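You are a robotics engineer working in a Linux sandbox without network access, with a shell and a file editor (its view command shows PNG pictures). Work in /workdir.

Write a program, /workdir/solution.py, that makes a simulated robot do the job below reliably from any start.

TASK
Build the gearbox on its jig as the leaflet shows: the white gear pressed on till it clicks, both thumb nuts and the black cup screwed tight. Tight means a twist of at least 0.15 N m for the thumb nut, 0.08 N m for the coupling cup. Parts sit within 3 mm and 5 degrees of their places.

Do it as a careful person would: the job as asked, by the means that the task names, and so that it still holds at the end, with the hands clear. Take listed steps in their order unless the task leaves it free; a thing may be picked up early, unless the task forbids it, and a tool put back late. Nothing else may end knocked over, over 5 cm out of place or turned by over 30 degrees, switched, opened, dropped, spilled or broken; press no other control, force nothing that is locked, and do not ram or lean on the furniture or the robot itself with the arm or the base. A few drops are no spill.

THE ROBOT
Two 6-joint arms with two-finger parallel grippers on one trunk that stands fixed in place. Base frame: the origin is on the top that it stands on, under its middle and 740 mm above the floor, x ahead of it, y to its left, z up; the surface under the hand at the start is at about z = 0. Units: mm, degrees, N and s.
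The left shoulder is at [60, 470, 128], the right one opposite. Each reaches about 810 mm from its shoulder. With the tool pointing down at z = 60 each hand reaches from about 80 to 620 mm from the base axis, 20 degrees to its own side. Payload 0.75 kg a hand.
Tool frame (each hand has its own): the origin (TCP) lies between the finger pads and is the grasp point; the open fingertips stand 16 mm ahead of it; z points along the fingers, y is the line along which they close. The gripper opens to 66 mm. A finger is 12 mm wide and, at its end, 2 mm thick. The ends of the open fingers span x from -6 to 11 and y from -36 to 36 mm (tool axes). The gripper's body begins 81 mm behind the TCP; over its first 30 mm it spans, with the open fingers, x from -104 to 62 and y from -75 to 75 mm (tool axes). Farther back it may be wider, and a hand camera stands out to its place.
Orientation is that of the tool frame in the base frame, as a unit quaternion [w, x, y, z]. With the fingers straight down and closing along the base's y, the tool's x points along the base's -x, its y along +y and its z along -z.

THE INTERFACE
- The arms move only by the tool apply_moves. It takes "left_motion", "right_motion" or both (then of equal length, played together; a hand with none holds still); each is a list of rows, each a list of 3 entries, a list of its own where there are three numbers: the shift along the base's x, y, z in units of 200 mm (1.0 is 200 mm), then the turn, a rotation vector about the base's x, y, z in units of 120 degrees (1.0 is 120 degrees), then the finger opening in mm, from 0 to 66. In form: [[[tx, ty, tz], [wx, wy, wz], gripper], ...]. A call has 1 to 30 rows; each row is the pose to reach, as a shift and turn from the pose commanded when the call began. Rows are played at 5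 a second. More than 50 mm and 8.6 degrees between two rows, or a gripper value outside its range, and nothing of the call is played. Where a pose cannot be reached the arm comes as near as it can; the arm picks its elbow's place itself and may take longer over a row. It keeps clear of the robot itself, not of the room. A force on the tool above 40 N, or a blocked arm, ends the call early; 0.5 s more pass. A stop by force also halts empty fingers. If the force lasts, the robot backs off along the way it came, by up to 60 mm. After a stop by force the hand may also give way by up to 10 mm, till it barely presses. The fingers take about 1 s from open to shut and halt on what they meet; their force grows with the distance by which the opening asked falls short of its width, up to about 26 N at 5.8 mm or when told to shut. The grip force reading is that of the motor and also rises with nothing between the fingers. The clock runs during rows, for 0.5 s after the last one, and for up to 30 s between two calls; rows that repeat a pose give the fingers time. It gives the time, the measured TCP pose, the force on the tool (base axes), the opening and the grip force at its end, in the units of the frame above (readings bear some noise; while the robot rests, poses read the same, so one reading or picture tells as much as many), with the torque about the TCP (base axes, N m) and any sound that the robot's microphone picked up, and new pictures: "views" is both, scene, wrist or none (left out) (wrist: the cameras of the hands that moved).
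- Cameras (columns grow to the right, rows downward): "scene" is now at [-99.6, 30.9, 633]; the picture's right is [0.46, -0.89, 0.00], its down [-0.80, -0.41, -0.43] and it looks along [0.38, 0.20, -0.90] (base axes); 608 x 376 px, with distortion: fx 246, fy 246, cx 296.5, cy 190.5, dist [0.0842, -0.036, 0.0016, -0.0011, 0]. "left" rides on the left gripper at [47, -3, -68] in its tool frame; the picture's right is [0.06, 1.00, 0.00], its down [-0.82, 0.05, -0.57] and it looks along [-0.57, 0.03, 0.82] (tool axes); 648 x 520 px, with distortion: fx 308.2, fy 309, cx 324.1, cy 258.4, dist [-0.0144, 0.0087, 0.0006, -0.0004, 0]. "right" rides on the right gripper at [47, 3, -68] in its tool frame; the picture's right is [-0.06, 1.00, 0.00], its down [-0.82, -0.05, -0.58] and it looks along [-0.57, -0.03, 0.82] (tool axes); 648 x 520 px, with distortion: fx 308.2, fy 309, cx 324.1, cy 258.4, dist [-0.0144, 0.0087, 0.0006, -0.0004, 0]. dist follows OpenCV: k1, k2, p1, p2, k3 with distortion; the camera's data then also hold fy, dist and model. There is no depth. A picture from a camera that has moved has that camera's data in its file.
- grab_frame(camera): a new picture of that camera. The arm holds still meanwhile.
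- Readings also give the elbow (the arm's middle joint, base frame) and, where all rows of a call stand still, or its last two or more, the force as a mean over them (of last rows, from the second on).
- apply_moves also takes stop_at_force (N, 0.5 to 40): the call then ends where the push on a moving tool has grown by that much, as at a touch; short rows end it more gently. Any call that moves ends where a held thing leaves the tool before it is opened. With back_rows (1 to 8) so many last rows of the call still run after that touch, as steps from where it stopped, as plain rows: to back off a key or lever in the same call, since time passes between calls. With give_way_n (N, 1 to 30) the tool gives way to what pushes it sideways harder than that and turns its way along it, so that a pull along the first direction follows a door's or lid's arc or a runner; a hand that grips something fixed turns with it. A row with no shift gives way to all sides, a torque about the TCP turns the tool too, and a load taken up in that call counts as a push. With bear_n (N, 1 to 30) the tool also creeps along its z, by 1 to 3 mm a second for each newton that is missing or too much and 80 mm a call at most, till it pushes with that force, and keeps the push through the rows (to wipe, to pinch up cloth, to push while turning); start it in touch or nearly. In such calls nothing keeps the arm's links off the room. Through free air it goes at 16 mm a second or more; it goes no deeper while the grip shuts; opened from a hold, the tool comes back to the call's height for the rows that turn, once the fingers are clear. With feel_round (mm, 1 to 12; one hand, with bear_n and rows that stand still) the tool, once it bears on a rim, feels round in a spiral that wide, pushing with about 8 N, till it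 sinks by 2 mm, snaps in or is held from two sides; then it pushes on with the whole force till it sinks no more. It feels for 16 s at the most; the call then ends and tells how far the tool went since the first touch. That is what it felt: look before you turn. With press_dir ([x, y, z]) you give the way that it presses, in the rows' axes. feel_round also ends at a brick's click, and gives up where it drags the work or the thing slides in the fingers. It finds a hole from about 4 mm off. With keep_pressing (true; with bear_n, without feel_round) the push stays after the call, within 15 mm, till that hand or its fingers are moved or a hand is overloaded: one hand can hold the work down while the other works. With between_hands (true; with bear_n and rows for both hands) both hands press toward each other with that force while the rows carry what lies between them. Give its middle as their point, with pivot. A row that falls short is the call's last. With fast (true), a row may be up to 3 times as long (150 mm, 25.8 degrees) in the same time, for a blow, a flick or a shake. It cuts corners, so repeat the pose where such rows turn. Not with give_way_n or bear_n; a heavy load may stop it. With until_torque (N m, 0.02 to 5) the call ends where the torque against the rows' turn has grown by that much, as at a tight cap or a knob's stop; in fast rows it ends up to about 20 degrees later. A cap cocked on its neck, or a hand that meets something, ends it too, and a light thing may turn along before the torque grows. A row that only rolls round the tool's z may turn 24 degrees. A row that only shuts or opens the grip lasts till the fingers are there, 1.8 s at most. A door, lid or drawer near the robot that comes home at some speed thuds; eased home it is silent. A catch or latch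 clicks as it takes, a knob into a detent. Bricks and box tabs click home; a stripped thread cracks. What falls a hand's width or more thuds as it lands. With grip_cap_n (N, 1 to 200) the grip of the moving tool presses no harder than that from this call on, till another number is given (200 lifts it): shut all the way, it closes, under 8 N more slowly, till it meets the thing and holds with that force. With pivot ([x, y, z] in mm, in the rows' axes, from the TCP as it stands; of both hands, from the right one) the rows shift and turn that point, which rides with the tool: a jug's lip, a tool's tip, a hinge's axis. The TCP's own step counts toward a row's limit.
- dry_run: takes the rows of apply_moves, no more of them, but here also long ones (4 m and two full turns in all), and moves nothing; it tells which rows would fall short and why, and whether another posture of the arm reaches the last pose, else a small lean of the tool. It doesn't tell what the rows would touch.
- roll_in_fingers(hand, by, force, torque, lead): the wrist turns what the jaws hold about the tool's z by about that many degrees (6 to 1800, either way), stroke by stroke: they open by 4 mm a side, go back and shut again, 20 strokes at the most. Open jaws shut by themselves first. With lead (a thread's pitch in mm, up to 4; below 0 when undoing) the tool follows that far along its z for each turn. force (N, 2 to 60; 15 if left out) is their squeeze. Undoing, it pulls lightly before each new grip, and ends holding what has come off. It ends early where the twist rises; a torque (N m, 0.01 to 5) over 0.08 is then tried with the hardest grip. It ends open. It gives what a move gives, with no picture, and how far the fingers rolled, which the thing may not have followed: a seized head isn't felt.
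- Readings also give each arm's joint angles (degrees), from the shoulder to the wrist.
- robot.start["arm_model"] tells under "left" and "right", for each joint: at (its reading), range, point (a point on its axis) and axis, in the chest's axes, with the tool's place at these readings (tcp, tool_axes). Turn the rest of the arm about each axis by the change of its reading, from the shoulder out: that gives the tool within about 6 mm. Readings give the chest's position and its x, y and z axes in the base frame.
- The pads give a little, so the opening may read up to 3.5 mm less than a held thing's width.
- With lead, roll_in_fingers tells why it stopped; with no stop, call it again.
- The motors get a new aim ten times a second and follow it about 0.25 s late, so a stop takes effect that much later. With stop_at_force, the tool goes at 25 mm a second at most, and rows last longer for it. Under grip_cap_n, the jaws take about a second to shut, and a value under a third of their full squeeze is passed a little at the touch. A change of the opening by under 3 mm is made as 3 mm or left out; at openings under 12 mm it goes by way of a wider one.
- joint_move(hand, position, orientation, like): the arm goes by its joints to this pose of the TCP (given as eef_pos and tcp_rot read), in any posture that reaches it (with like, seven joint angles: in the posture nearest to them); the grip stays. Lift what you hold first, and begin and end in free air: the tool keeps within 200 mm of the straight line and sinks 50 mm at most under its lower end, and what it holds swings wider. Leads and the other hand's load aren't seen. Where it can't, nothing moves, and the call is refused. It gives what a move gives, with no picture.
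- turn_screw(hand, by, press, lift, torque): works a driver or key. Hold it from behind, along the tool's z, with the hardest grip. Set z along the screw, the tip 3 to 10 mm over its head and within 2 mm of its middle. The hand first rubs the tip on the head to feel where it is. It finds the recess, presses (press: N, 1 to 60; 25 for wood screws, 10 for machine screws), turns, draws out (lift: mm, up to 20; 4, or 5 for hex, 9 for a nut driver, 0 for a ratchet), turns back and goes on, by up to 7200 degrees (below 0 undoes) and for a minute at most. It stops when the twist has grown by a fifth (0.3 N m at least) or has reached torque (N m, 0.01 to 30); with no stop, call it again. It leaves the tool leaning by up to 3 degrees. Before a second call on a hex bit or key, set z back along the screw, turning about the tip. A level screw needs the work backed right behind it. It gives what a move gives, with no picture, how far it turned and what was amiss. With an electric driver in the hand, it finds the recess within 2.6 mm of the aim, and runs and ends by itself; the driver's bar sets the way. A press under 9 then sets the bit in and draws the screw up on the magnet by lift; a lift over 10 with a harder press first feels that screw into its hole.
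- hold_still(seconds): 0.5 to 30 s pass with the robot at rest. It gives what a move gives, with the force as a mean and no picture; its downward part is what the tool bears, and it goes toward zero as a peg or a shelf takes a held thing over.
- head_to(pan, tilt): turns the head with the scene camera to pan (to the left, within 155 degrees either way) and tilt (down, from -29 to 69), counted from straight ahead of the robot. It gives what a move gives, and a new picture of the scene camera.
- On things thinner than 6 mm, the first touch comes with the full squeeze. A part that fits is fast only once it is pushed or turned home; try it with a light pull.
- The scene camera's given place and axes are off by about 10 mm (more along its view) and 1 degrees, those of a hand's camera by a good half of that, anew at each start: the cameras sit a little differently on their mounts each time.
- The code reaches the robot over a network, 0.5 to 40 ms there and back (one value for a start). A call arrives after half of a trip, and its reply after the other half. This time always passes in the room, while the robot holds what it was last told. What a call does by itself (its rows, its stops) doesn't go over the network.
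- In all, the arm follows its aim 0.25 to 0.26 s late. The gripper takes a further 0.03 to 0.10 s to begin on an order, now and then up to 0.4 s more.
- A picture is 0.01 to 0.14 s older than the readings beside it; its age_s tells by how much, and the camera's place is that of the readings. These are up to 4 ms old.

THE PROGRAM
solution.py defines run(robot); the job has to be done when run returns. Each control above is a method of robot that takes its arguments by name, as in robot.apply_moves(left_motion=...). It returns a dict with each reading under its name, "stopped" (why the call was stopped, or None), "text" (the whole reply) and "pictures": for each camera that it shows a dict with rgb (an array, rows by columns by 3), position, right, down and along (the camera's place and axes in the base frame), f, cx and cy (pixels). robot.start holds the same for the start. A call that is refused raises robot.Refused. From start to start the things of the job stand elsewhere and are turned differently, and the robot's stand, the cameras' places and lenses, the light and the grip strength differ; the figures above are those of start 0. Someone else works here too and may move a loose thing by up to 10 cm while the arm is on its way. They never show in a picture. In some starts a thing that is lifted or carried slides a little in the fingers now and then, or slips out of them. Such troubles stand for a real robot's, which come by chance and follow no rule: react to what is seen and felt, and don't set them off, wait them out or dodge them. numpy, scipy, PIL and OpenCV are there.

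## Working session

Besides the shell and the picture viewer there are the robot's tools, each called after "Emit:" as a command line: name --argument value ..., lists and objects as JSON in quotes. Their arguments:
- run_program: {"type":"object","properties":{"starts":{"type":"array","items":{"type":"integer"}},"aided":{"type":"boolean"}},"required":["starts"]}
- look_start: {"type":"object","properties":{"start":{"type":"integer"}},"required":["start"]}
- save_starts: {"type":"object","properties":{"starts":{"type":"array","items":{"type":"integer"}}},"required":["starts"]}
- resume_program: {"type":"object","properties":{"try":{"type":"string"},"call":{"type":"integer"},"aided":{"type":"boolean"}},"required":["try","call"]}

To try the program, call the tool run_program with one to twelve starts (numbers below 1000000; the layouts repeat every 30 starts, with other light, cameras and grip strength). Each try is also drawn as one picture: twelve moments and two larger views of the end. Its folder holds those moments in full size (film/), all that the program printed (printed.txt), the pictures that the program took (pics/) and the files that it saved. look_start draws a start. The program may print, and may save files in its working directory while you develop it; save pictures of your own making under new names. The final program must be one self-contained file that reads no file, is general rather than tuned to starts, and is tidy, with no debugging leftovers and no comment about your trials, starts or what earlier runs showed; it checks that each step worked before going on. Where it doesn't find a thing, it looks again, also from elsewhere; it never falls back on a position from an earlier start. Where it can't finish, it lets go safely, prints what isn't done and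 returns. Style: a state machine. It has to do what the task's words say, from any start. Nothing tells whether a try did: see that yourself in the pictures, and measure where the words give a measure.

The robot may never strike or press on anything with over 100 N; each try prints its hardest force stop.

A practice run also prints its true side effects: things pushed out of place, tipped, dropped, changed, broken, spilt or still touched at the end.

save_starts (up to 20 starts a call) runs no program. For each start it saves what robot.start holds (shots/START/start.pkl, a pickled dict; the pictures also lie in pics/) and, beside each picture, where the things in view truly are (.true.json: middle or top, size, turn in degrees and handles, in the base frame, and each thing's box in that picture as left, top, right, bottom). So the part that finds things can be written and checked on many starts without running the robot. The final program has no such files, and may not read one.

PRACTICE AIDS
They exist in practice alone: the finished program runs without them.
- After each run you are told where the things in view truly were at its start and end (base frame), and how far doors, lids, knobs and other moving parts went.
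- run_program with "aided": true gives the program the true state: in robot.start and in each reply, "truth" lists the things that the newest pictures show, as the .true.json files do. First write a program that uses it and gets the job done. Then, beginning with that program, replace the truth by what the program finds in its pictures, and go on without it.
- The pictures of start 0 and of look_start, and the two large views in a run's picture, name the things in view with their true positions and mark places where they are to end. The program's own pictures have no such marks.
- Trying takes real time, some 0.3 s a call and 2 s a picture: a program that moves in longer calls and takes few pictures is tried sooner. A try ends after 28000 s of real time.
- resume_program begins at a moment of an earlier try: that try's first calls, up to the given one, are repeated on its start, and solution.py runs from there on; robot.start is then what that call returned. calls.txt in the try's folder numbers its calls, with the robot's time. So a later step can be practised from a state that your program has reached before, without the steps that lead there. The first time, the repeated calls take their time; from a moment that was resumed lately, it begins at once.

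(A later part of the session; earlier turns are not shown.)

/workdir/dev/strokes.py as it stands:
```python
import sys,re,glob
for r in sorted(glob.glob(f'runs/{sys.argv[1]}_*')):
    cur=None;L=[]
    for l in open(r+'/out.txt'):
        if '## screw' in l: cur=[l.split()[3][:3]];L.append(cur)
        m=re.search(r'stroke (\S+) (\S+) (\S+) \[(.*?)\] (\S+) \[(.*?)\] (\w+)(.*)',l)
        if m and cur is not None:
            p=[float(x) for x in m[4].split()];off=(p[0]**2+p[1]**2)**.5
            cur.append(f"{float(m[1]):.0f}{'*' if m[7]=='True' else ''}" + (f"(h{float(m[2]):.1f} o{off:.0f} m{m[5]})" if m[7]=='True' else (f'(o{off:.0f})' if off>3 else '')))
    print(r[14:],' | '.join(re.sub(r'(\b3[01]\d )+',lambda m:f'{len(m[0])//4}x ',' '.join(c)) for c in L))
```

```bash
cd /workdir && cat src/30_jig.py src/35_parts.py src/50_plan.py
```

```text
# ---------------------------------------------------------------- the jig
# Its frame lies on the bench under the plate's middle, with the label toward -x.

PLATE_TOP, BASE_TOP, POCKET_FLOOR, SHOULDER_TOP, POST_TOP = 8.0, 19.9, 16.0, 45.9, 68.3
INPUT_Y, OUTPUT_Y = 21.85, -15.7
POSTS_Y = (62.55, -60.25)
JIG_SOLIDS = [box((-38, 38), (-96, 96), (0, PLATE_TOP)),
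              box((-20.8, 20.8), (-71.4, 73), (0, BASE_TOP)),
              *(cylinder(7.5, 0, SHOULDER_TOP, (0, y)) for y in POSTS_Y),
              *(cylinder(3.0, 0, POST_TOP, (0, y)) for y in POSTS_Y)]


def jig_outline(eye):
    parts = [silhouette(rectangle((-38, 38), (-96, 96), PLATE_TOP, BLUE, 5), 0, eye),
             rectangle((-34.74, -25.52), (-30.3, 30.2), PLATE_TOP, LIGHT, 3),
             rectangle((-20.8, 20.8), (-71.4, 73), BASE_TOP, ANY, 5)]
    for y in (INPUT_Y, OUTPUT_Y):
        parts.append(ring(13.9, BASE_TOP, ANY, 24, (0, y)))
    for y in POSTS_Y:
        parts += [ring(2.62, POST_TOP, ANY, 10, (0, y)), ring(7.4, SHOULDER_TOP, ANY, 16, (0, y)),
                  flanks(7.45, BASE_TOP, SHOULDER_TOP, ANY, 4, eye, (0, y))]
    for corner in grid((-30.15, 30.15), (-88.37, 88.37)):
        parts.append(ring(3.48, 9.7, NOT_BLUE, 8, corner))
    return np.vstack(parts)


def blobs(mask, smallest):
    """The convex hulls of a mask's larger patches."""
    contours = cv2.findContours(mask.astype(np.uint8), cv2.RETR_EXTERNAL, cv2.CHAIN_APPROX_SIMPLE)[0]
    return [cv2.convexHull(c)[:, 0] for c in contours if cv2.contourArea(c) > smallest]


def blue_rectangles(view, z):
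    """Middle, length, width and heading of each blue patch, taken to lie at the level z."""
    rgb = cv2.GaussianBlur(view.rgb, (0, 0), 1).astype(np.float32)
    blue = rgb[..., 2] - rgb[..., 0] > 0.06 * (rgb[..., 2] + rgb[..., 0]) + 3
    for hull in blobs(cv2.morphologyEx(blue.astype(np.uint8), cv2.MORPH_CLOSE, np.ones((5, 5))), 200):
        middle, (a, b), angle = cv2.minAreaRect(view.on_plane(hull, z)[:, :2].astype(np.float32))
        yield np.array(middle), max(a, b), min(a, b), angle + (0 if a > b else 90)


def fit_jig(view, guess, slack):
    """Fits the jig's whole pose, starting up to slack mm from the guess."""
    span = np.arange(-slack, slack + 0.1, 1.0)
    return Fit([view], jig_outline, nudged(guess), [slack, slack, slack] + [slack / 5] * 3,
               (9, 6, 4, 2.5, 1.5, 1.5), grid(span, span, (-slack / 2, 0, slack / 2)), JIG_SOLIDS)


def find_jig(views):
    """The best fit of the jig in any of these views, or None."""
    fits = [fit_jig(view, flat_pose(*middle, angle + quarter), 12)
            for view in views for middle, length, width, angle in blue_rectangles(view, PLATE_TOP)
            if 160 < length < 235 and 58 < width < 110 for quarter in (90, -90)]
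    fits = [fit for fit in fits if fit.support > 0.55 and fit.share > 0.5]
    return max(fits, key=lambda fit: fit.support * np.sqrt(fit.share), default=None)
# ---------------------------------------------------------------- the parts
# A part's frame lies under its middle. The bridge's y runs toward its shorter end.

BRIDGE_POCKETS_Y, BRIDGE_HOLE_Y, BRIDGE_BLOCK_Y = (20.6, -17.05), 61.4, (-36.1, 39.6)


def teeth(count, module, z, contrast):
    """The tips and flanks of a spur gear's teeth."""
    pitch = count * module / 2
    tooth = np.array([(pitch + module, 0, z, 0, 1, 0, contrast),
                      (pitch, -0.68 * module, z, 0.94, 0.34, 0, contrast),
                      (pitch, 0.68 * module, z, -0.94, 0.34, 0, contrast)])
    spins = [turn(UP * 360 * k / count) for k in range(count)]
    return np.vstack([samples(tooth[:, :3] @ s.T, tooth[:, 3:6] @ s.T, contrast) for s in spins])


def bearing_outline(eye):
    return both_ends(np.vstack([ring(10.9, 8, RED, 48), ring(6.9, 8, NOT_RED, 32)]), 0, eye)


def spacer_outline(eye):
    bore = ring(5.05, 8, DULL, 40)
    return np.vstack([drum(7.95, 1, 8, CRIMSON, 48, eye), both_ends(bore[facing(bore, eye)], 0, eye)])


def nut_outline(eye):
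    neck = np.vstack([ring(3.15, 0, DARK, 16), ring(6, 0, ANY, 24)])
    return np.vstack([drum(11.8, 3, 13, YELLOW, 48, eye), end_face(ring(3.15, 13, DARK, 24), neck, eye)])


def gear_outline(eye):
    holes = [ring(2.4, 9, DARK, 10, 13.1 * direction(a)[:2]) for a in range(0, 360, 45)]
    return both_ends(np.vstack([ring(4.95, 9, DARK, 24), *holes]), 0, eye)


def cup_outline(eye):
    return np.vstack([drum(9.8, 0, 28, DARK, 48, eye), end_face(ring(6.6, 28, DARK, 24), ring(4.2, 0, DARK, 24), eye)])


def input_shaft_outline(eye):
    steps = np.vstack([ring(5.95, 31.3, LIGHT, 40), ring(4.8, 60, ANY, 24)])
    top = np.vstack([ring(3.5, 76, ANY, 24), steps[near_half(steps, eye)]])
    parts = [both_ends(teeth(16, 1.25, 26, ANY), 12, eye), flanks(11.1, 12, 26, ANY, 5, eye),
             end_face(top, ring(3.7, 0, ANY, 24), eye), flanks(4.15, 61, 75, GREY, 6, eye)]
    if norm(eye[:2]) > abs(eye[2]):
        parts += [flanks(4.8, 32, 60, ANY, 12, eye), silhouette(ring(10, 26, YELLOW, 24), 12, eye)]
    return np.vstack(parts)


def output_shaft_outline(eye):
    if norm(eye) < 230:
        rim = silhouette(teeth(44, 1.25, 24.6, DARK), 14.8, eye, near_half)
    else:
        rim = drum(28.2, 14.8, 24.6, DARK, 80, eye)
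    return np.vstack([rim, end_face(ring(3.7, 57, ANY, 32), ring(3.7, 0, ANY, 32), eye),
                      flanks(4.8, 32, 56, ANY, 10, eye)])


def bridge_outline(eye):
    rim = rectangle((-18.9, 18.9), (-72, 72), 8, BLUE, 4)
    rim[(rim[:, 1] > BRIDGE_BLOCK_Y[0]) & (rim[:, 1] < BRIDGE_BLOCK_Y[1]), 2] = 12
    parts = [silhouette(rim, 0, eye)]
    parts += [line((-19, y, 12), (19, y, 12), ANY, 8) for y in BRIDGE_BLOCK_Y]
    parts += [ring(3.15, 8, DARK, 16, (0, y)) for y in (BRIDGE_HOLE_Y, -BRIDGE_HOLE_Y)]
    for y in BRIDGE_POCKETS_Y:
        parts += [ring(6.25, 8, ANY, 20, (0, y)), ring(13.7, 12, ANY, 24, (0, y))]
    return np.vstack(parts)


class Kind:
    """What is known of a kind of part.

    The fingers close to its width, with their tips at the height tips_at, and lean against its
    axis by no more than slant when they fit it. Its look repeats with each period of spin.
    At the height middle, the first radius of each pair has more of its tint than the second.
    Besides upright, it can lie at the tilts in rests. A reversible part is the same both ways up.
    """

    def __init__(self, name, outline, solids, width, tips_at, middle, tint, radii,
                 period=0, rests=(), slant=12, reversible=False):
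        self.name, self.outline, self.solids, self.width, self.tips_at = name, outline, solids, width, tips_at
        self.middle, self.tint, self.radii = middle, np.float32(tint), radii
        self.period, self.rests, self.slant, self.reversible = period, rests, slant, reversible
        self.corners = np.vstack([solid.corners for solid in solids])
        self.radius, self.height = norm(self.corners[:, :2], axis=1).max(), self.corners[:, 2].max()

    def fills(self, gap):
        """Whether fingers that stand at this gap can have it between them."""
        return abs(gap - self.width) < 0.5 + 0.12 * self.width

    def resting(self, spot, yaw=0.0, tilt=0.0, floor=0.0):
        """Its pose when it lies on a floor with its middle over the spot."""
        rotation = turn(yaw * UP) @ turn((0, tilt, 0))
        foot = spot[:2] - self.middle * rotation[:2, 2]
        return pose((*foot, floor - (self.corners @ rotation[2]).min()), rotation)


BEARING = Kind("bearing", bearing_outline, [cylinder(13, 0, 7.8)],
               width=25.5, tips_at=3.3, middle=7, tint=(6, -6, 0), radii=[(9, 14), (9, 4)],
               reversible=True)
SPACER = Kind("spacer", spacer_outline, [cylinder(7.8, 0, 7.8)],
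              width=15.5, tips_at=2.5, middle=5, tint=(2, -2, 0), radii=[(5, 14)],
              rests=[90], reversible=True)
NUT = Kind("thumb nut", nut_outline, [cylinder(11.3, 3.2, 12.8), cylinder(5.8, 0, 12)],
           width=23, tips_at=3, middle=10, tint=(-2, 6, -4), radii=[(7, 18)], rests=[180, 90])
GEAR = Kind("white gear", gear_outline, [cylinder(20.5, 0, 8.8)],
            width=41, tips_at=2.5, middle=9, tint=(-2, 0, 5), radii=[(8, 26), (17, 26), (8, 0)],
            period=45, reversible=True)
CUP = Kind("cup", cup_outline, [cylinder(9.5, 0, 27.8)],
           width=19, tips_at=14, middle=14, tint=(-1.2, 0, 0), radii=[(4, 22)], rests=[90, 180])
INPUT_SHAFT = Kind("input shaft", input_shaft_outline,
                   [cylinder(9.5, 12.2, 25.8), cylinder(4.6, 0, 60), cylinder(3.4, 0, 75.8)],
                   width=9, tips_at=42, middle=24, tint=(-2, 6, -4), radii=[(7, 17)],
                   period=22.5, rests=[96], slant=60)
OUTPUT_SHAFT = Kind("output shaft", output_shaft_outline, [cylinder(26.5, 14.2, 23.8), cylinder(4.6, 0, 55.8)],
                    width=9, tips_at=35, middle=20, tint=(-1.2, 0, 0), radii=[(15, 38)],
                    period=360 / 44, rests=[33, 124], slant=35)
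BRIDGE = Kind("bridge", bridge_outline, [box((-18.5, 18.5), (-71.5, 71.5), (0, 7.8))],
              width=38, tips_at=2.5, middle=8, tint=(-1, 0, 1), radii=[(12, 80)], period=360)


class Part:
    def __init__(self, kind, frame, support=1.0):
        if kind.reversible and frame[2, 2] < 0:
            frame = frame @ pose(kind.height * UP, turn((180, 0, 0)))
        self.kind, self.pose, self.support = kind, frame, support

    @property
    def spot(self):
        return apply(self.pose, self.kind.middle * UP)

    @property
    def body(self):
        return self.pose, self.kind.solids


def spun(frame, about):
    """place(x) for a shift and a turn in the frame about, and a spin round the part's own axis."""
    within = inverse(about) @ frame
    return lambda x: about @ pose(x[:3], turn(x[3:6])) @ within @ flat_pose(0, 0, x[6])


def fit_part(views, kind, guess, shift, lean=(0.1, 0.1, 0.1), about=None, bodies=()):
    """Fits a part that may be shifted and turned by about so much from the guess."""
    about = pose(apply(guess, kind.middle * UP)) if about is None else about
    step = norm(views[0].camera[:3, 3] - about[:3, 3]) / 170
    spans = [np.linspace(-s, s, 2 * int(s / size + 0.5) + 1) if s > size / 2 else [0]
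             for s, size in zip((*shift, *lean), (step, step, 7, 12, 12, 12 - kind.radius / 7))]
    toothed = 0 < kind.period < 360
    trials = grid(*spans, (-3, -1.5, 0, 1.5, 3) if toothed else [0])
    fits = [Fit(views, kind.outline, spun(guess @ flat_pose(0, 0, spin), about), [*shift, *lean, 10 if toothed else 0.1],
                (4, 3, 2, 1.5), trials, kind.solids, bodies)
            for spin in (np.arange(0, kind.period - 1, 7.5) if toothed else [0])]
    return best_of(fits)


def squared(held):
    """A pose in the tool's frame, put midway between the pads and parallel to them."""
    axis = held[:3, 2]
    return pose(held[:3, 3] * (1, 0, 1), turn(swing(axis, axis * (1, 0, 1))) @ held[:3, :3])


def fit_held(view, kind, held):
    """Fits a part between the fingers, where it may have swung or slid along its axis."""
    pads = pose((PAD_X, 0, TIP - 4))

    def moved(angle, slide):
        swung = view.tool @ pads @ pose(rotation=turn((0, angle, 0))) @ inverse(pads)
        guess = swung @ squared(held) @ pose(-slide * UP)
        return fit_part([view], kind, guess, (2, 1, 0.5), (1, 6, 2), view.tool @ pads)

    fit = moved(0, 0)
    if fit.support > 0.75:
        return fit
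    slides = (-4, 0, 4, 8) if kind.height > 20 else (0, 4)
    other = max((moved(angle, slide) for angle in range(-36, 37, 6) for slide in slides),
                key=lambda fit: fit.evidence)
    return other if other.evidence > 1.25 * fit.evidence + 4 else fit
# ---------------------------------------------------------------- planning

ROBOT_BODIES = [(pose(), [cylinder(48, 0, 90), cylinder(35, 0, 650)]),
                *((pose((*shoulder[:2], 0)), [cylinder(100, 0, 12), cylinder(66, 0, 190)])
                  for shoulder in SHOULDERS.values())]
STAND_SOLIDS = [box((-20, 20), (-100, 22), (0, 14))]
STEEPEST = 40


def hand_points(gap):
    """Points on the outside of the fingers, the camera and the gripper's body, in the tool's frame."""
    tip, root = grid((-1, 4.5, 10), (0, 2), [TIP]), grid((-29, -2, 25), (6, 36), [-60])
    finger = np.linspace(tip, root, 20).reshape(-1, 3) + (0, gap / 2, 0)
    return np.vstack([finger, finger * (1, -1, 1), grid((-35, 0, 30), np.arange(-75, 76, 15), (-81, -111)),
                      grid((40, 62), (-21, 0, 21), (-62, -100)), grid((-105, -70), (-21, 0, 21), (-96, -116))])


def back_wall(foot):
    """The leaflets lean back along the far side of the bench."""
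    return pose((foot, 0, 0)), [Solid(np.vstack([grid((0, 400), (-999, 999), [0]), grid((135, 400), (-999, 999), [270])]))]


def pitched(yaw, pitch):
    """Tool axes that are leaned about the line along which the fingers close."""
    return pointing_down(yaw, lean_toward(yaw, pitch))


def slant_of(held):
    """The angle between the fingers and the axis of a part, given its pose in the tool's frame."""
    return 180 - tilt_of(held)


def grasp_axes(part):
    """The tool axes with which the fingers would close level and square on a part."""
    if part.kind is BRIDGE:
        yaws, pitches = heading(part.pose[:3, 1]) + np.array([0, 180]), range(-30, 31, 5)
    elif not upright(part.pose):
        yaws, pitches = heading(part.pose[:3, 2]) + np.array([0, 180]), range(-48, 49, 3)
    else:
        yaws, pitches = range(0, 360, 15), range(-40, 41, 10)
    return [pitched(yaw, pitch) for yaw in yaws for pitch in pitches]


def grasp_pose(part, axes):
    kind = part.kind
    depth = min(8.0, (kind.height - kind.tips_at) / 2)
    tool = pose(apply(part.pose, (kind.tips_at + depth) * UP) - axes @ (PAD_X, 0, TIP - depth), axes)
    floor = apply(part.pose, kind.corners)[:, 2].min() + min(kind.tips_at - 0.5, 2.8)
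    return shifted(tool, UP * max(0.0, floor - apply(tool, hand_points(kind.width)[:6])[:, 2].min()))


def carrying(kind, held, target, yaw):
    """The tool pose that brings a held part to a target; a round part leaves the yaw free."""
    if kind is BRIDGE:
        return target @ inverse(held)
    axes = pointing_down(yaw)
    axes = turn(swing(axes @ held[:3, 2], target[:3, 2])) @ axes
    return pose(target[:3, 3] - axes @ held[:3, 3], axes)


def viewpoint(arm, target, axes, distance):
    """The tool pose from which the camera sees the target ahead of the fingers."""
    return pose(target - axes @ (arm.mount[:3, 3] + distance * np.array([-0.25, 0, 0.97])), axes)


def awkwardness(arm, tool, gap, bodies):
    """A cost for a tool pose that grows as the room round the hand shrinks and the joints near their ends."""
    if not (arm.reaches(tool) and arm.reaches(shifted(tool, 35 * UP))):
        return np.inf
    points = apply(tool, hand_points(gap))
    room = distances(points, bodies).min()
    if room < 0.5 or points[240:, 2].min() < 8:
        return np.inf
    return 2 * max(0.0, 8 - room) + 0.2 * max(0.0, 20 - room) + abs(arm.joints_for(tool)[5]) / 100


def cheapest(options, trouble):
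    """The option with the least cost, from (cost, option) pairs."""
    cost, option = min(options, key=lambda pair: pair[0], default=(np.inf, None))
    if cost == np.inf:
        raise Setback(trouble)
    return option
```

```bash
cd /workdir && cat src/40_arm.py src/37_find.py
```

```text
# ---------------------------------------------------------------- the arms

SHOULDERS = {"left": np.array([60.0, 470.0, 128.0]), "right": np.array([60.0, -470.0, 128.0])}
JOINT_AXES = np.eye(3)[[2, 1, 1, 2, 1, 2]]
LINKS = np.array([(0, 0, 0), (59.55, 0, 300), (0, 0, 200), (0, 0, 100), (0, 0, 199.75), (0, 0, 0)])
MIRRORED = JOINT_AXES[:, 2] > 0
FRICTION = np.array([0.15, 0.5, 0.38, 0.2, 0.25, 0.2])
TREMOR = np.array([0.25, 0.8, -0.7, 0.35, 0.45, 0.6])
STIFFNESS = np.array([0.75, 4.6, 4.0, 0.18, 0.65, 0.18])
WRIST_GIVE = 0.8
TORQUE_DOUBT = 0.1
OPEN = 66.0


def forward(side, joints):
    rotation, position = np.eye(3), SHOULDERS[side]
    for axis, link, angle in zip(JOINT_AXES, LINKS, joints):
        rotation = rotation @ turn(axis * angle)
        position = position + rotation @ link
    return pose(position, rotation)


def wrist_offset(side, tool):
    return tool[:3, 3] - LINKS[4, 2] * tool[:3, 2] - SHOULDERS[side]


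def backward(side, tool):
    """Joint angles for a tool pose, with the elbow up."""
    wrist = wrist_offset(side, tool)
    upper, fore, span = norm(LINKS[1]), LINKS[2, 2] + LINKS[3, 2], norm(wrist)
    crook = np.arctan2(LINKS[1, 0], LINKS[1, 2])
    at_shoulder = np.arccos(np.clip((upper**2 + span**2 - fore**2) / (2 * upper * span), -1, 1))
    at_elbow = np.arccos(np.clip((upper**2 + fore**2 - span**2) / (2 * upper * fore), -1, 1))
    shoulder, elbow = np.degrees([np.arctan2(norm(wrist[:2]), wrist[2]) - at_shoulder - crook,
                                  np.pi - at_elbow + crook])
    forearm = turn(heading(wrist) * UP) @ turn((0, shoulder + elbow, 0))
    hand = Rotation.from_matrix(forearm.T @ tool[:3, :3]).as_euler("ZYZ", degrees=True)
    return np.array([heading(wrist), shoulder, elbow, *hand])


def finer_joints(side, tool, angles):
    """The joint angles that best fit both rounded readings, of the tool and of the joints."""
    angles = np.delete(angles, 2) * np.where(MIRRORED & (side == "left"), -1, 1)

    def misses(joints):
        return np.r_[gap_between(tool, forward(side, joints)), joints - angles]
    miss, slopes = jacobian(misses, angles)
    return angles - np.linalg.lstsq(slopes, miss, rcond=None)[0]


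def sag(joints):
    """How far each joint rests beyond its command under the arm's weight."""
    upper, fore = np.sin(np.radians([joints[1] + 11, joints[1] + joints[2]]))
    return np.array([0, 0.55 * upper + 0.3 * fore, 0.85 * fore, 0, 0, 0])


class Setback(Exception):
    """Something went otherwise than planned."""


class Arm:
    """One arm. Poses are true ones: the readings are corrected by what its camera has seen."""

    def __init__(self, robot, side):
        self.robot, self.side = robot, side
        self.base, self.offsets, self.heard, self.bearing_down = np.eye(4), np.zeros(6), "", False
        self.read(robot.start)
        self.command = self.joints - sag(self.joints)
        self.opening = OPEN
        picture = robot.start["pictures"][side]
        axes = np.column_stack([picture[name] for name in ("right", "down", "along")])
        camera = pose(picture["position"], Rotation.from_matrix(axes).as_matrix())
        self.mount = self.given_mount = inverse(forward(side, self.joints)) @ camera

    def read(self, reply):
        self.reply = reply
        w, x, y, z = reply[self.side + "_tcp_rot"]
        tool = pose(reply[self.side + "_eef_pos"], Rotation.from_quat([x, y, z, w]).as_matrix())
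        self.joints = finer_joints(self.side, tool, reply[self.side + "_joint angles"])
        self.gap = reply[self.side + "_finger_gap"]
        self.torque = -tool[:3, 2] @ reply[self.side + "_moment"]
        self.heard += reply.get("heard") or ""
        self.force = np.array(reply[self.side + "_wrist_force"])  #DBG

    def tool_at(self, joints):
        return self.base @ forward(self.side, joints + self.offsets)

    def joints_for(self, tool):
        return backward(self.side, inverse(self.base) @ tool) - self.offsets

    @property
    def tool(self):
        return self.tool_at(self.joints)

    def reaches(self, tool):
        joints = self.joints_for(tool)
        return (norm(wrist_offset(self.side, inverse(self.base) @ tool)) < 592
                and joints[1] < 67 and joints[2] < 172 and abs(joints[3]) < 100
                and 15 < joints[4] < 122 and abs(joints[5]) < 168)

    def play(self, commands, opening=None, **options):
        """Sends joint commands as rows of tool poses."""
        self.opening = self.opening if opening is None else opening
        start = forward(self.side, self.command)
        rows = []
        for command in commands:
            tool = forward(self.side, command)
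            rows.append([((tool[:3, 3] - start[:3, 3]) / 200).tolist(),
                         (turn_vector(tool[:3, :3] @ start[:3, :3].T) / 120).tolist(),
                         float(self.opening)])
        self.read(self.robot.apply_moves(**{self.side + "_motion": rows}, **options))
        stopped = self.reply["stopped"]
        self.bearing_down = "bear_n" in options
        astray = stopped or self.bearing_down or "out of reach" in self.reply["text"]
        self.command = self.joints - sag(self.joints) if astray else np.array(commands[-1])
        record(self)  #DBG
        if stopped and "torque grew" not in stopped:
            raise Setback(stopped)

    def stance(self, tool):
        """A pose as bearing and distance from the shoulder, height, yaw and lean."""
        offset = tool[:3, 3] - SHOULDERS[self.side]
        lean = swing(-UP, tool[:3, 2])
        joints = self.joints_for(tool)
        near = joints[0] - joints[5] - joints[3] * np.cos(np.radians(joints[4]))
        yaw = near + wrap(heading(-turn(-lean) @ tool[:3, 0]) - near)
        return np.array([heading(offset), norm(offset[:2]), offset[2], yaw, *lean])

    def way(self, start, end, step):
        """Poses from start to end, in an arc round the shoulder and within the wrist's range."""
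        first, last = self.stance(start), self.stance(end)
        count = max(norm(end[:3, 3] - start[:3, 3]) / step, norm((last - first)[3:]) / 7.5, 1)
        stances = np.linspace(first, last, int(np.ceil(count)) + 1)[1:]
        return [pose(SHOULDERS[self.side] + s[1] * direction(s[0]) + s[2] * UP,
                     pointing_down(s[3], s[4:])) for s in stances]

    def move(self, *goals, step=35.0, opening=None, rest=0):
        """Goes through these poses, leading each joint by its sag and friction."""
        commands, tool, joints = [self.command], self.tool, self.joints
        lead = (self.command - joints + sag(joints)).clip(-FRICTION, FRICTION)
        for goal in goals:
            for tool in self.way(tool, goal, step):
                previous, joints = joints, self.joints_for(tool)
                lead = (lead + 8 * (joints - previous) * FRICTION).clip(-FRICTION, FRICTION)
                commands += self.within_limits(commands[-1], joints - sag(joints) + lead)
        last, end = commands[-2:]
        commands[-1:] = [last + share * (end - last) for share in (0.6, 0.88, 1)]
        commands = commands[1:] + commands[-1:] * rest
        for first in range(0, len(commands), 22):
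            self.play(commands[first:first + 22], opening)

    def within_limits(self, start, end):
        """The commands after start up to end, each no farther than a row may go."""
        change = inverse(forward(self.side, start)) @ forward(self.side, end)
        count = int(max(norm(change[:3, 3]) / 48, norm(turn_vector(change[:3, :3])) / 8.3)) + 1
        return list(np.linspace(start, end, count + 1)[1:])

    def settle(self, goal, within=1.0, point=(0, 0, TIP), twist=1.0, tries=8):
        """Comes to the goal with a dying tremor, which leaves the joints clear of their friction."""
        wanted = self.joints_for(goal)
        centre = wanted - sag(wanted)
        tremor = [centre + TREMOR * size for size in (1, 1, -0.8, -0.8, 0.6, 0.6, -0.4, 0)]
        for attempt in range(tries):
            self.play(self.within_limits(self.command, tremor[0]) + tremor[1:])
            self.command = centre + (0.5 if attempt else 0.8) * (self.joints - wanted)
            miss = apply(self.tool, point) - apply(goal, point)
            if max(norm(miss[:2]), abs(miss[2])) < within and abs(gap_between(goal, self.tool)[5]) < twist:
                return True
        return False

    def yielding(self, joints, force, point):
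        """How far the joints give way when a point of the tool bears down with this force."""
        slopes = jacobian(lambda q: apply(self.tool_at(q), point), joints)[1]
        return -force * np.degrees(slopes[2]) / 1000 / STIFFNESS

    def bear(self, goal, force, point=(0, 0, TIP), rows=8, tremor=1.0):
        """Goes toward the goal and bears down there, trembling so that nothing sticks."""
        wanted = self.joints_for(goal)
        end = wanted - sag(wanted) + self.yielding(wanted, force, point)
        ramp = [*np.linspace(self.command, end, rows + 1)[1:], end, end, end]
        sizes = [1] * rows + [0.8, 0.4, 0]
        self.play([command + (FRICTION + 0.2) * tremor * size * (-1) ** k
                   for k, (command, size) in enumerate(zip(ramp, sizes))])

    def dip(self, depth):
        """Lowers the tool with the shoulder alone, so that it keeps its aim."""
        angle = np.degrees(depth / norm((self.tool[:3, 3] - SHOULDERS[self.side])[:2]))
        commands = np.tile(self.command, (int(1.2 * depth) + 2, 1))
        commands[:, 1] = (self.joints - sag(self.joints) + FRICTION)[1] + np.linspace(0, angle, len(commands))
        self.play(commands)

    def scribble(self, aim, point, reach, rows):
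        """Rubs a point of the tool round the aim in widening loops while it bears down lightly."""
        wanted = self.joints_for(shifted(self.tool, (*(aim - apply(self.tool, point))[:2], 0)))
        slopes = jacobian(lambda joints: apply(self.tool_at(joints), point), wanted)[1]
        outward = direction(wanted[0]) @ slopes
        wrist = 3 if abs(outward[3]) > abs(outward[4]) else 4
        centre = wanted - sag(wanted)
        centre[4] += WRIST_GIVE * np.cos(np.radians(wanted[3])) * (0.5 if self.bearing_down else 1)
        size = reach * np.linspace(0.1, 1.7, rows).clip(0, 1)
        phase = np.arange(rows) * 2 * np.pi / 5.3
        loops = np.tile(centre, (rows, 1))
        loops[:, 0] += np.sin(phase) * ((size + 0.8) / norm(slopes[:, 0]) + FRICTION[0])
        loops[:, wrist] += np.cos(phase) * ((size + 0.3) / abs(outward[wrist]) + FRICTION[wrist])
        loops[:, 5] += np.sin(0.62 * phase) * (0.25 * size + FRICTION[5])
        self.play([centre, centre, *loops, centre], bear_n=1, press_dir=[0, 0, -1])

    def twist(self, angle, pitch=0.0, fast=False, **options):
        """Turns the tool round the line between its pads, following a thread of this pitch."""
        pivot, lead = pose((PAD_X, 0, 0)), self.command - self.joints
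        angles = np.linspace(0, angle, int(abs(angle) / (23 if fast else 8.2)) + 2)[1:31]
        tools = [self.tool @ pivot @ flat_pose(0, 0, angle, pitch * angle / 360) @ inverse(pivot)
                 for angle in angles]
        self.play([self.joints_for(tool) + lead for tool in tools], fast=fast, **options)

    def tighten(self, torque, steps):
        """Twists on in small steps, and tells whether what it grips withstands this torque."""
        for _ in range(steps):
            before = self.torque
            self.twist(3)
            TORQUES.append((self.joints[5], self.torque))  #DBG
            if min(before, self.torque) > torque + TORQUE_DOUBT:
                return True
        return False

    def grip(self, opening, force=200):
        self.play([self.command], opening, grip_cap_n=force)

    def look(self):
        self.play([self.command], views="wrist")
        VIEWS.append(dict(side=self.side, pic=self.reply["pictures"][self.side], q=self.joints, gap=self.gap, truth=self.reply.get("truth"), call=len(LOG), tag=TAG[0], cal=(self.base, self.offsets, self.mount)))  #DBG
        return View(self, self.reply["pictures"][self.side], self.joints, self.gap)


class Calibration:
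    """Finds an arm's joint offsets, its camera's mount and the jig's pose from pictures."""

    SPREAD = np.array([2.5] * 5 + [5.0] * 3 + [0.5] * 3 + [100.0, 100.0, 20.0])

    def __init__(self, arm, jig):
        self.arm, self.first_jig, self.jig = arm, jig, jig
        self.x = np.zeros(14)
        self.sights, self.fingers = [], None

    def unpack(self, x):
        return (np.array([0, *x[:5]]), nudged(self.arm.given_mount)(x[5:11]),
                self.first_jig @ flat_pose(*x[11:]))

    def add_fingers(self, views):
        """Fits the open fingers, which stand still in the picture while all else changes."""
        rgb = np.median([view.rgb for view in views], axis=0).astype(np.uint8)
        blend = View(self.arm, {**views[0].picture, "rgb": rgb}, views[0].joints, views[0].gap)
        blend.fingers = []
        camera, mounted, span = blend.camera, nudged(self.arm.given_mount), np.arange(-13, 13.1, 1.0)
        fit = Fit([blend], lambda eye: finger_outline(blend.gap), lambda x: camera @ inverse(mounted(x)),
                  self.SPREAD[5:11], (9, 6, 4, 2.5, 1.5), grid(span, span, span))
        if fit.support > 0.7:
            self.fingers = fit
            self.x[5:11] = fit.x
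            self.solve()
        return fit.support > 0.7

    def add_jig(self, view):
        """Uses this view if the jig is clearly seen in it."""
        fit = fit_jig(view, self.jig, 6 if len(self.sights) > 3 else 24)
        if fit.support < 0.55 or fit.share < 0.4:
            return False
        self.add_sight(fit)
        return True

    def add_sight(self, fit):
        self.sights.append(fit)
        self.solve()

    def misses(self, x):
        offsets, mount, jig = self.unpack(x)
        seen = [(fit, inverse(forward(self.arm.side, fit.views[0].joints + offsets) @ mount) @ jig)
                for fit in self.sights]
        if self.fingers:
            seen.append((self.fingers, inverse(mount)))
        return np.concatenate([
            ((fit.views[0].pixels(apply(frame, fit.matches[0])) - fit.matches[1]) * fit.matches[2]).sum(1)
            for fit, frame in seen])

    def solve(self):
        prior = np.diag(1 / self.SPREAD**2)
        for width in (100, 100, 3, 1, 1):
            misses, slopes = jacobian(self.misses, self.x)
            weighted = slopes.T * (0.3 / (1 + (misses / width) ** 2))
            self.x = self.x - np.linalg.solve(weighted @ slopes + prior, weighted @ misses + prior @ self.x)
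        self.arm.offsets, self.arm.mount, self.jig = self.unpack(self.x)
# ---------------------------------------------------------------- finding the parts

LIKELY, SURE = 0.5, 0.7
STAND_FLOOR = 5.0
MAP_STEP = 2.0


def tint_map(kind, views, points, rank):
    """A level grid of points in a kind's tint, at that rank among the views that see each point."""
    few = points[2::5, 2::5]
    layers = []
    for view in views:
        near = norm(few - view.camera[:3, 3], axis=2) < 560
        seen = view.sees(few.reshape(-1, 3)).reshape(near.shape) & near
        seen = cv2.resize(seen.astype(np.float32), points.shape[1::-1]) > 0.99
        tint = np.log(view.colours(view.project(points)) + 12) @ kind.tint
        layers.append(np.where(seen, tint, np.nan))
    layers = np.sort(layers, axis=0)
    place = rank * (np.isfinite(layers).sum(0) - 1).clip(0)
    tint = np.take_along_axis(layers, np.int64([np.floor(place), np.ceil(place)]), 0).mean(0)
    bench = np.median(np.append(tint[np.isfinite(tint)], 0))
    return tint.clip(bench).astype(np.float32)


def likeness(tint, radii):
    """How much more tint there is round each point at the first radii than at the second."""
    def beside(offset):
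        return cv2.warpAffine(tint, pose(offset / MAP_STEP)[:2, [0, 1, 3]], tint.shape[::-1],
                              borderMode=cv2.BORDER_REPLICATE)

    excess = [beside(on * direction(a)) - beside(off * direction(a))
              for on, off in radii for a in np.arange(0, 360, 22.5)]
    return np.nan_to_num(np.tanh(excess)).mean(0)


def peaks(score, points):
    top = (score == cv2.dilate(score, np.ones((13, 13)))) & (score > 0.12)
    return list(points[top][np.argsort(-score[top])])


def spots_aloft(kind, views, points, bodies):
    """Where a kind's tint shows at any height at which the bench or a body could bear it."""
    on, off = kind.radii[0]
    highest = skyline(points.reshape(-1, 3), bodies, 0).reshape(points.shape[:2]) + kind.middle + 20
    levels = np.arange(8, 90, 9)
    scores = np.array([
        likeness(tint_map(kind, views, points + level * UP, 0.7), [(on, 1.2 * off)])
        * (level < highest) for level in levels])
    return peaks(scores.max(0), points + levels[scores.argmax(0), None] * UP)


def nearest_views(spot, views, bodies):
    around = spot + grid((-8, 8), (-8, 8), [0])
    clear = [view for view in views if view.sees(around, bodies).all()]
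    return sorted(clear, key=lambda view: norm(view.camera[:3, 3] - spot))[:4]


def confirm(kind, guesses, views, bodies):
    """The part that best fits one of these poses, with its mean support in the nearest views."""
    views = nearest_views(apply(guesses[0], kind.middle * UP), views, bodies)
    if not views:
        return Part(kind, guesses[0], 0.0)
    lean = np.array([0.1, 0.1, 10 if len(guesses) > 1 else 3 if kind is BRIDGE else 0.1])
    best = best_of(fit_part([view], kind, guess, (12, 12, 0.5), lean, bodies=bodies)
                   for view in views[:2] for guess in guesses)
    fits = [fit_part([view], kind, best.pose, (2.5, 2.5, 1), lean / 2, bodies=bodies)
            for view in views]
    return Part(kind, best.pose, np.mean([fit.support for fit in fits]))


def confirm_askew(kind, spot, views, bodies):
    """The part that best fits near a spot, however it is tilted and whatever it lies on."""
    views = nearest_views(spot + 5 * UP, views, bodies)
    if len(views) < 2:
        return Part(kind, pose(spot), 0.0)
    guesses = [pose(spot, turn(yaw * UP) @ turn((0, tilt, 0))) @ pose(-kind.middle * UP)
               for tilt, count in zip(range(0, 181, 30), (1, 6, 10, 12, 10, 6, 1))
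               for yaw in range(0, 360, 360 // count) if tilt <= 90 or not kind.reversible]
    fits = [fit_part([view], kind, guess, (9, 9, 0.5), (4, 4, 4), bodies=bodies)
            for view in views[:2] for guess in guesses]

    def in_depth(fit):
        middle = apply(fit.pose, kind.middle * UP)
        ray = pose(middle, turn(swing(UP, fit.views[0].camera[:3, 3] - middle)))
        for depth in (21, 3):
            fit = fit_part(views, kind, fit.pose, (1.5, 1.5, depth), (8, 8, 3), ray, bodies)
        corners = apply(fit.pose, kind.corners)
        sunk = -min(corners[:, 2].min(), distances(corners, bodies).min())
        return Part(kind, fit.pose, fit.support - 0.1 - 0.03 * max(0.0, sunk - 4))

    return best_of(map(in_depth, sorted(fits, key=lambda fit: -fit.support)[:12]))


def bridge_guesses(views, area):
    """Both ways round on each blue patch of about the bridge's size."""
    found = []
    for view in views:
        for middle, length, width, angle in blue_rectangles(view, 6):
            if (125 < length < 175 and 30 < width < 65 and inside(area, middle)
                    and all(norm(middle - guess[:2, 3]) > 6 for guess in found)):
                found += [flat_pose(*middle, angle + quarter) for quarter in (90, -90)]
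    return found


def inside(area, spot):
    return all(low < value < high for (low, high), value in zip(area, spot))


def find_parts(kind, count, views, area, bodies, known, thorough):
    """Up to count parts of a kind in or next to an area, other than the known ones."""
    def new(spot, others):
        return all(norm(spot - other.spot) > 12 for other in others)

    def surest(parts):
        kept = []
        for part in sorted(parts, key=lambda part: -part.support):
            if part.support > LIKELY and new(part.spot, kept + known):
                kept.append(part)
        return kept[:count]

    def lacking(parts, support):
        return sum(part.support > support for part in surest(parts)) < count

    area = [(low - 20, high + 20) for low, high in area]
    if kind is BRIDGE:
        return surest(confirm(kind, [guess], views, bodies) for guess in bridge_guesses(views, area))
    xs, ys = (np.arange(*span, MAP_STEP) for span in area)
    points = grid(xs, ys, [0]).reshape(len(xs), len(ys), 3)
    middles = points + kind.middle * UP
    spots = peaks(likeness(tint_map(kind, views, middles, 0.5), kind.radii), middles)
    spots = [spot for spot in spots if new(spot, known)][:12]
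    floor = STAND_FLOOR if kind is INPUT_SHAFT else 0
    parts = [confirm(kind, [kind.resting(spot, floor=floor)], views, bodies) for spot in spots]
    for tilt in kind.rests:
        if lacking(parts, SURE):
            yaws = range(0, 360, 20) if tilt < 180 else [0]
            parts += [confirm(kind, [kind.resting(spot, yaw, tilt) for yaw in yaws], views, bodies)
                      for spot in spots[:5]]
    if thorough and lacking(parts, 0.8):
        spots = [spot for spot in spots_aloft(kind, views, points, bodies) if new(spot, known)]
        for spot in [*(part.spot for part in surest(parts)), *spots[:7]]:
            if lacking(parts, SURE) or not new(spot, surest(parts)):
                parts.append(confirm_askew(kind, spot, views, bodies))
    return surest(parts)
```

```bash
cd /workdir && ls runs 2>/dev/null | tail -5; ls | head -30; cat dev/o.sh; cat dev/from.sh; cat dev/scr.py; python dev/strokes.py 032 | cut -c1-260 | head -60
```

```text
032_start23
032_start28
032_start3
032_start4
032_start6
dev
old
pics
runs
shots
solution.py
src
start0
v
#!/bin/bash
# o.sh run from to [grep]
awk -v a=$2 -v b=$3 '{n=substr($1,2,length($1)-2)+0; if(n>=a&&n<=b) print}' /workdir/runs/$1/out.txt | grep -E "${4:-.}" | sed -E 's/np\.float64//g; s/array//g; s/ +/ /g; s/\[ /[/g; s/\. / /g; s/ \]/]/g; s/-0 /0 /g' | sed -E "s/(bearing|output shaft|input shaft|bridge|thumb nut|spacer|white gear|cup) (\[[0-9 .-]*\])/\2/; s/[(),]//g" | cut -c1-170
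#!/bin/bash
# from.sh run "start pattern" nlines [grep]
awk -v p="$2" '$0~p{f=1} f' /workdir/runs/$1/out.txt | grep -E "${4:-.}" | head -$3 | sed -E 's/np\.float64//g; s/array//g; s/ +/ /g; s/\[ /[/g; s/\. / /g; s/ \]/]/g; s/-0 /0 /g' | sed -E "s/(bearing|output shaft|input shaft|bridge|thumb nut|spacer|white gear|cup) (\[[0-9 .-]*\])/\2/; s/[(),]//g" | cut -c1-150
import sys,re,glob,numpy as np
from collections import defaultdict,Counter
np.set_printoptions(precision=1,suppress=True)
D=defaultdict(list);N=defaultdict(list)
for r in sorted(glob.glob(f'runs/{sys.argv[1]}_*')):
    if r.endswith(('029_start9','029_start23')): continue
    for l in open(r+'/out.txt'):
        m=re.search(r'## fit (.*) [\d.]+',l)
        if m: name=m[1];g=0;k=0
        if ' over ' in l: k=0;g+=1;N[name,g].append(0)
        m=re.search(r' (scr|dip) +\[(.*?)\] \[(.*?)\]',l)
        if m and g:
            D[name,g,k].append([float(x) for x in (m[2]+' '+m[3]).split()]);N[name,g][-1]=k;k+=1
for key in N:
    print(key[0][:18],key[1],dict(sorted(Counter(N[key]).items())),' '.join(f'{np.median(D[(*key,k)],0)[:3]}' for k in range(4) if len(D[(*key,k)])>1).replace('  ',' '))
1 fir 293 293 293 293 293 293 242 210*(h-0.1 o1 m-0.12) | sec 293 294 293 294 293 293 241 177*(h0.3 o1 m-0.16) | bla 293 293 293 293 241 51*(h0.5 o4 m0.07)
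11 fir 292 292 293 292 293 292 241 181*(h0.3 o1 m-0.04) | sec 292 292 292 292 292 292 240 230*(h-0.1 o1 m-0.12)
12 fir 296 296 296 296 296 244 244 204*(h-0.4 o2 m-0.08) | sec 295 296 296 296 244 243 244 241*(h-1.3 o2 m-0.24) | bla 296 296 296 296 244
15 fir 293 293 293 294 294 293 242 214*(h-0.0 o2 m-0.11) | sec 294 293 294 294 294 294 240 179*(h-0.0 o1 m-0.16) | bla 294(o4) 294 293 293 241 243(o10) 18*(h-0.6 o0 m-0.06)
16 fir 292 290 292 292 292 241 241 221*(h-0.6 o0 m-0.16) | sec 291 292 291 291 292 292 240 241
17 fir 287 287 287 287 287 286 242 227*(h0.0 o0 m-0.09) | sec 288 287 287 288 287 287 243 242 235*(h-0.9 o1 m-0.14) | bla 287 288 287 287 245 79*(h0.1 o1 m-0.06)
18 fir 290 290 290 291 291 289 239 237 | sec 290 290 290 289 290 290 238 238 241(o7)
23 fir 293 294 294 294 294 293 242 241 240(o9) 12*(h-0.9 o1 m-0.13) | sec 294 294 294 294 294 294 242 241(o3) 39*(h-0.3 o3 m-0.06) | bla 293(o4) 295 294(o3) 294 241 129*(h0.1 o3 m-0.06)
28 fir 291 291 290 291 290 290 239 190*(h-0.3 o1 m-0.24) | sec 291 291 290 290 291 291 239 237*(h-0.5 o4 m-0.0) | bla 291(o3) 291(o4) 291 290 239 83*(h0.1 o3 m-0.08)
3 fir 296 297 296 297 297 297 244 166*(h0.1 o0 m-0.11) | sec 297 297 297 297 297 296 244 168*(h0.2 o1 m-0.24) | bla 297(o5) 296(o3) 296(o3) 297(o4) 245(o6) 244(o4) 121*(h-0.6 o4 m-0.14)
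4 fir 294 294 293 293 293 293 242 181*(h0.2 o1 m-0.01) | sec 293 293 293 294 293 293 241 241 191*(h-0.6 o1 m-0.14) | bla 293 294 292 293 242 69*(h0.7 o1 m-0.24)
6 fir 6x 242 220*(h0.1 o9 m-0.11) | sec 6x 242 118*(h0.2 o2 m-0.18) | bla 4x 241
```

```bash
cd /workdir && for s in 1 12 23 28; do echo "== $s"; grep -E "## screw|proof|tight|stroke.*True" runs/032_start$s/out.txt | sed -E 's/np\.float64//g; s/ +/ /g' | cut -c1-150; done
```

```text
== 1
[236] ## screw first thumb nut 547.4
[278] proof False 0:7 3:9 6:-2 9:13
[287] proof False 0:12 3:7 6:4 9:10
[288] stroke 210.39 -0.06 22.6 [-0.1 1. 3.46] -0.12 [-0.1 1.3 -0.1] True 65.9
[290] tight 0:29 2:41
[299] proof True 0:18 3:17 5:23 8:33 11:37
[358] ## screw second thumb nut 789.6
[399] proof False 0:2 3:4 6:2 9:2
[408] proof False 0:1 3:3 5:11 9:0
[409] stroke 176.62 0.3 22.6 [0.3 0.51 4.36] -0.16 [ 1.2 -2.1 0.7] True 30.7
[412] tight 0:21 2:35 5:37
[423] proof True 0:8 3:22 6:22 8:34 11:41
[586] ## screw black cup 1263.9
[625] proof False 0:7 3:4 6:-2 9:3
[634] proof False 0:1 3:8 6:6 8:4
[635] stroke 51.42 0.5 18.9 [ 0.82 3.6 15.67] 0.07 [2. 0.1 1.4] True 40.3
[637] tight 0:32 3:29
[648] proof True 0:9 3:4 6:6 9:17 11:35 14:34
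== 12
[309] ## screw first thumb nut 749.3
[345] proof False 0:11 3:8 7:-2 9:11
[354] proof False 0:8 3:5 6:11 9:4
[364] proof False 0:6 3:5 6:-2 9:8
[365] stroke 204.43 -0.44 22.6 [-0.52 -1.5 3.69] -0.08 [ 1.5 -0.5 0.9] True 65.9
[367] tight 0:25 2:51
[375] proof True 0:22 3:29 5:33
[406] ## screw second thumb nut 935.0
[438] proof False 0:10 3:1 6:-2 9:5
[447] proof False 0:0 3:7 6:-2 9:-1
[456] proof False 0:1 3:-1 6:-2 9:0
[465] proof False 0:-0 3:2 6:-0 9:-0
[466] stroke 240.88 -1.29 22.4 [-1.47 -0.63 2.08] -0.24 [-1.2 1.1 -0.6] True 65.9
[469] tight 0:21 2:35 5:41
[482] proof True 0:21 3:16 7:11 10:4 13:14 15:26 17:38
[665] ## screw black cup 1463.6
[707] proof False 0:6 3:4 6:10 9:5
[716] proof True 0:10 3:12 6:20 9:26
== 23
[226] ## screw first thumb nut 491.6
[267] proof False 0:-2 3:3 6:13 9:-3
[276] proof False 0:9 3:5 6:11 9:14
[285] proof False 0:10 3:19 6:11 10:16
[294] proof False 0:24 4:3 7:19 10:-2
[295] stroke 11.98 -0.93 22.8 [-0.44 1.34 2.04] -0.13 [-2.1 1.1 0.6] True 65.9
[303] tight 0:25 3:17 7:14 10:16 13:17 17:10 19:15 22:25
[315] proof True 0:17 3:11 6:18 10:3 12:22 15:29 17:39
[348] ## screw second thumb nut 715.7
[390] proof False 0:2 3:3 6:3 9:0
[400] proof False 0:6 3:5 6:4 9:5
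[409] proof False 0:19 4:6 7:5 10:9
[410] stroke 39.23 -0.27 22.4 [1.58 3.11 2.45] -0.06 [ 1.9 -0.6 0.7] True 65.9
[415] tight 0:26 3:25 6:25 9:35 12:29
[428] proof True 0:12 4:15 6:11 10:-0 12:11 15:21 17:39 20:44
[616] ## screw black cup 1249.9
[656] proof False 0:1 3:-6 6:-3 9:-2
[665] proof False 0:1 3:-0 6:-2 9:-5
[666] stroke 128.95 0.1 18.8 [-1.62 2.47 15.19] -0.06 [ 3.7 -1.6 2.9] True 38.4
[668] tight 0:22 3:28
[676] proof True 0:15 3:15 5:34 8:32
== 28
[241] ## screw first thumb nut 533.6
[287] proof False 0:2 3:-2 6:1 9:1
[296] proof False 0:-1 3:-0 6:4 9:6
[297] stroke 189.8 -0.32 22.3 [-0.64 0.99 2.53] -0.24 [ 0. -0.5 1.1] True 66.1
[300] tight 0:18 1:47 4:48
[307] proof True 0:35 3:46
[337] ## screw second thumb nut 720.2
[378] proof False 0:6 3:6 6:9 10:-1
[387] proof False 0:7 3:6 6:6 9:11
[388] stroke 237.09 -0.47 22.3 [-2.83 -2.22 3.44] -0.0 [-0.5 1.1 0. ] True 66.1
[390] tight 0:35 2:46
[399] proof True 0:22 3:29 5:36
[577] ## screw black cup 1235.0
[619] proof False 0:9 3:10 6:6 9:7
[628] proof False 0:15 3:10 6:10 9:10
[629] stroke 83.22 0.05 19.1 [ 1.7 2.14 13.65] -0.08 [ 5. -3.8 3.5] True 40.1
[631] tight 0:27 2:35
[638] proof True 0:25 3:33
```

```bash
cd /workdir && cat dev/heldlib.py dev/t4.py dev/t8.py dev/heldset.py; cat dev/build.py; cat dev/debug.py 2>/dev/null | head -120; ls dev
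```

```text
import sys;sys.path.insert(0,'dev')
from data import *
KN={k.name:k for k in KINDS.values()}
def samples_of(kind):
    for s in pickle.load(open('dev/held.pkl','rb')):
        if s['kind']!=kind: continue
        v=s['view'];arm=Arm.__new__(Arm);arm.side=v['side'];arm.base,arm.offsets,arm.mount=v['cal'];arm.gap=v['gap']
        p=dict(v['pic']);p['rgb']=cv2.imdecode(p['png'],1);s['v']=View(arm,p,v['q'],v['gap']);yield s
def nominal(kind):
    part=Part(kind,pose());return inverse(grasp_pose(part,pointing_down(0)))@part.pose
def errs(s,P,kind):
    if s['centre'] is None: return np.full(3,np.nan),np.nan
    return apply(P,UP*kind.height/2)-s['centre'],tilt_of(P)-s['tilt']
def coords(held):
    a=held[:3,2];th=np.degrees(np.arctan2(-a[0],-a[2]));p=apply(inverse(held),(PAD_X,0,TIP-4));return np.array([th,p[2],np.dot(np.array((PAD_X,0,TIP-4))-held[:3,3],np.cross(a,(0,1,0)))])
from heldlib import *
import time
rng=np.random.default_rng(int(sys.argv[1]))
for name in sys.argv[2:]:
  kind=KN[name];res=[];gaps=[]
  ref=None
  if kind is INPUT_SHAFT:
    ref=dict(pickle.load(open('dev/heldfits_i0.pkl','rb'))+pickle.load(open('dev/heldfits_i1.pkl','rb')))
  for i,s in enumerate(samples_of(name)):
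    view=s['v'];H=s['held'];gaps.append(view.gap)
    if ref: H=max(ref[i],key=lambda f:f[1])[3]
    e,dt=errs(s,view.tool@H,kind)
    if not kind.fills(view.gap) or not(norm(e)<4.5 and abs(dt)<3.5): continue
    if kind is BEARING and i%3: continue
    H=H@pose(-UP*np.clip(e[2]-0.5,0,3)*(kind is INPUT_SHAFT))
    row=[]
    for ang,sl in ((0,0),(rng.choice([-7,7]),rng.uniform(0,2)),(rng.uniform(-30,30),rng.uniform(0,4))):
        pads=pose((PAD_X,0,TIP-4));G=pads@pose(rotation=turn((0,ang,0)))@inverse(pads)@H@pose(sl*UP)
        f=fit_held(view,kind,G);P=inverse(view.tool)@f.pose
        foot=apply(inverse(H),P[:3,3]);row+=[norm(foot[:2]),abs(foot[2]),norm(swing(H[:3,2],P[:3,2])),f.support]
    res.append(row)
    if row[0]>1.5 or row[2]>3: print('  ',s['run'],s['call'],np.array(row[:4]))
  res=np.array(res);print(name,len(res),'gaps',np.percentile(gaps,[0,50,100]),'min support',res[:,3].min().round(2))
  for k in (0,4,8): print('   med',np.median(res[:,k:k+4],0),'bad',((res[:,k]>2.5)|(res[:,k+2]>5)).sum(),flush=True)
from heldlib import *
S=pickle.load(open('dev/held.pkl','rb'))
for name in KN:
    for tag in('pick','fit'):
        R=[]
        for s in S:
            if s['kind']==name and s['tag'].startswith(tag) and s['tilt'] is not None and s['run']>'032':
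                v=s['view'];b,o,m=v['cal'];T=b@forward(v['side'],v['q']+o);R.append((round(tilt_of(T@s['held'])),s['tilt']))
        print(name,tag,len(R),' '.join(f'{a}/{b}' for a,b in R if max(a,b)>2))
import sys;sys.path.insert(0,'dev')
from data import *
import re
S=[]
for r in sorted(glob.glob('runs/02[89]_*')+glob.glob('runs/03*_*')):
    if not os.path.exists(r+'/log.pkl'): continue
    d=load(r[5:],False)
    if 'W' not in d: continue
    calls=[int(m.group(1)) for m in re.finditer(r'\[(\d+)\]\s+held',open(r+'/out.txt').read())]
    for v in d['V']:
        if v.call+d.get('first',0) in calls and 'fits' in v.extra:
            n,Ps=v.extra['fits'][-1];k=[k for k in KINDS.values() if k.outline.__name__==n][0]
            T=[t for t in v.truth or [] if KINDS.get(t['name']) is k]
            t=min(T,key=lambda t:norm(apply(d['W'],t['centre'])-v.tool[:3,3]),default=None)
            S.append(dict(run=r[5:],call=v.call,kind=k.name,view={a:b for a,b in v.extra.items() if a!='truth'},start={a:b for a,b in d['start'].items() if a not in('pictures','truth')},held=inverse(v.tool)@Ps[-1],centre=t and apply(d['W'],t['centre']),tilt=t and t['tilt'],tag=v.tag))
pickle.dump(S,open('dev/held.pkl','wb'));print(Counter(s['kind'] for s in S))
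import sys,glob,re
# usage: build.py [exp file | final]
arg=sys.argv[1] if len(sys.argv)>1 else None
parts=[open(f).read().rstrip('\n') for f in sorted(glob.glob('/workdir/src/*.py'))]
s='\n\n\n'.join(parts)+'\n'
lib=s+'\n'+open('/workdir/dev/dbg.py').read()
open('/workdir/dev/lib.py','w').write(lib)
if arg=='final':
    s=''.join(l for l in s.splitlines(True) if '#DBG' not in l);open('/workdir/solution.py','w').write(s)
elif arg: open('/workdir/solution.py','w').write(lib+'\n'+'\n'.join(open(a).read() for a in sys.argv[1:]))
compile(open('/workdir/solution.py').read(),'solution.py','exec')
an3.py
an_settle.py
ba2.pkl
ba2.py
base0.py
build.py
calls.py
cover.py
crops.py
crops2.py
crowd.py
data.py
dbg.py
dimfit.py
dimfit2.py
dims.py
e30.py
ed.py
exp1.py
exp2.py
exp3.py
exp4.py
exp5.py
exp_common.py
exp_settle.py
exp_survey.py
exp_two.py
fake.py
findtest.py
fing.py
from.sh
geo.py
held.pkl
heldfits_i0.pkl
heldfits_i1.pkl
heldlib.py
heldset.py
kin1.py
kin2.py
layouts.py
lib.py
mont.py
none.py
o.sh
ortho.py
resid.py
right23.pkl
sagfit.py
scr.py
seedtest.py
sf.py
show.py
showheld.py
side.py
stiff.py
strokes.py
t1.py
t2.py
t3.py
t4.py
t5.py
t6.py
t7.py
t8.py
txt.py
```

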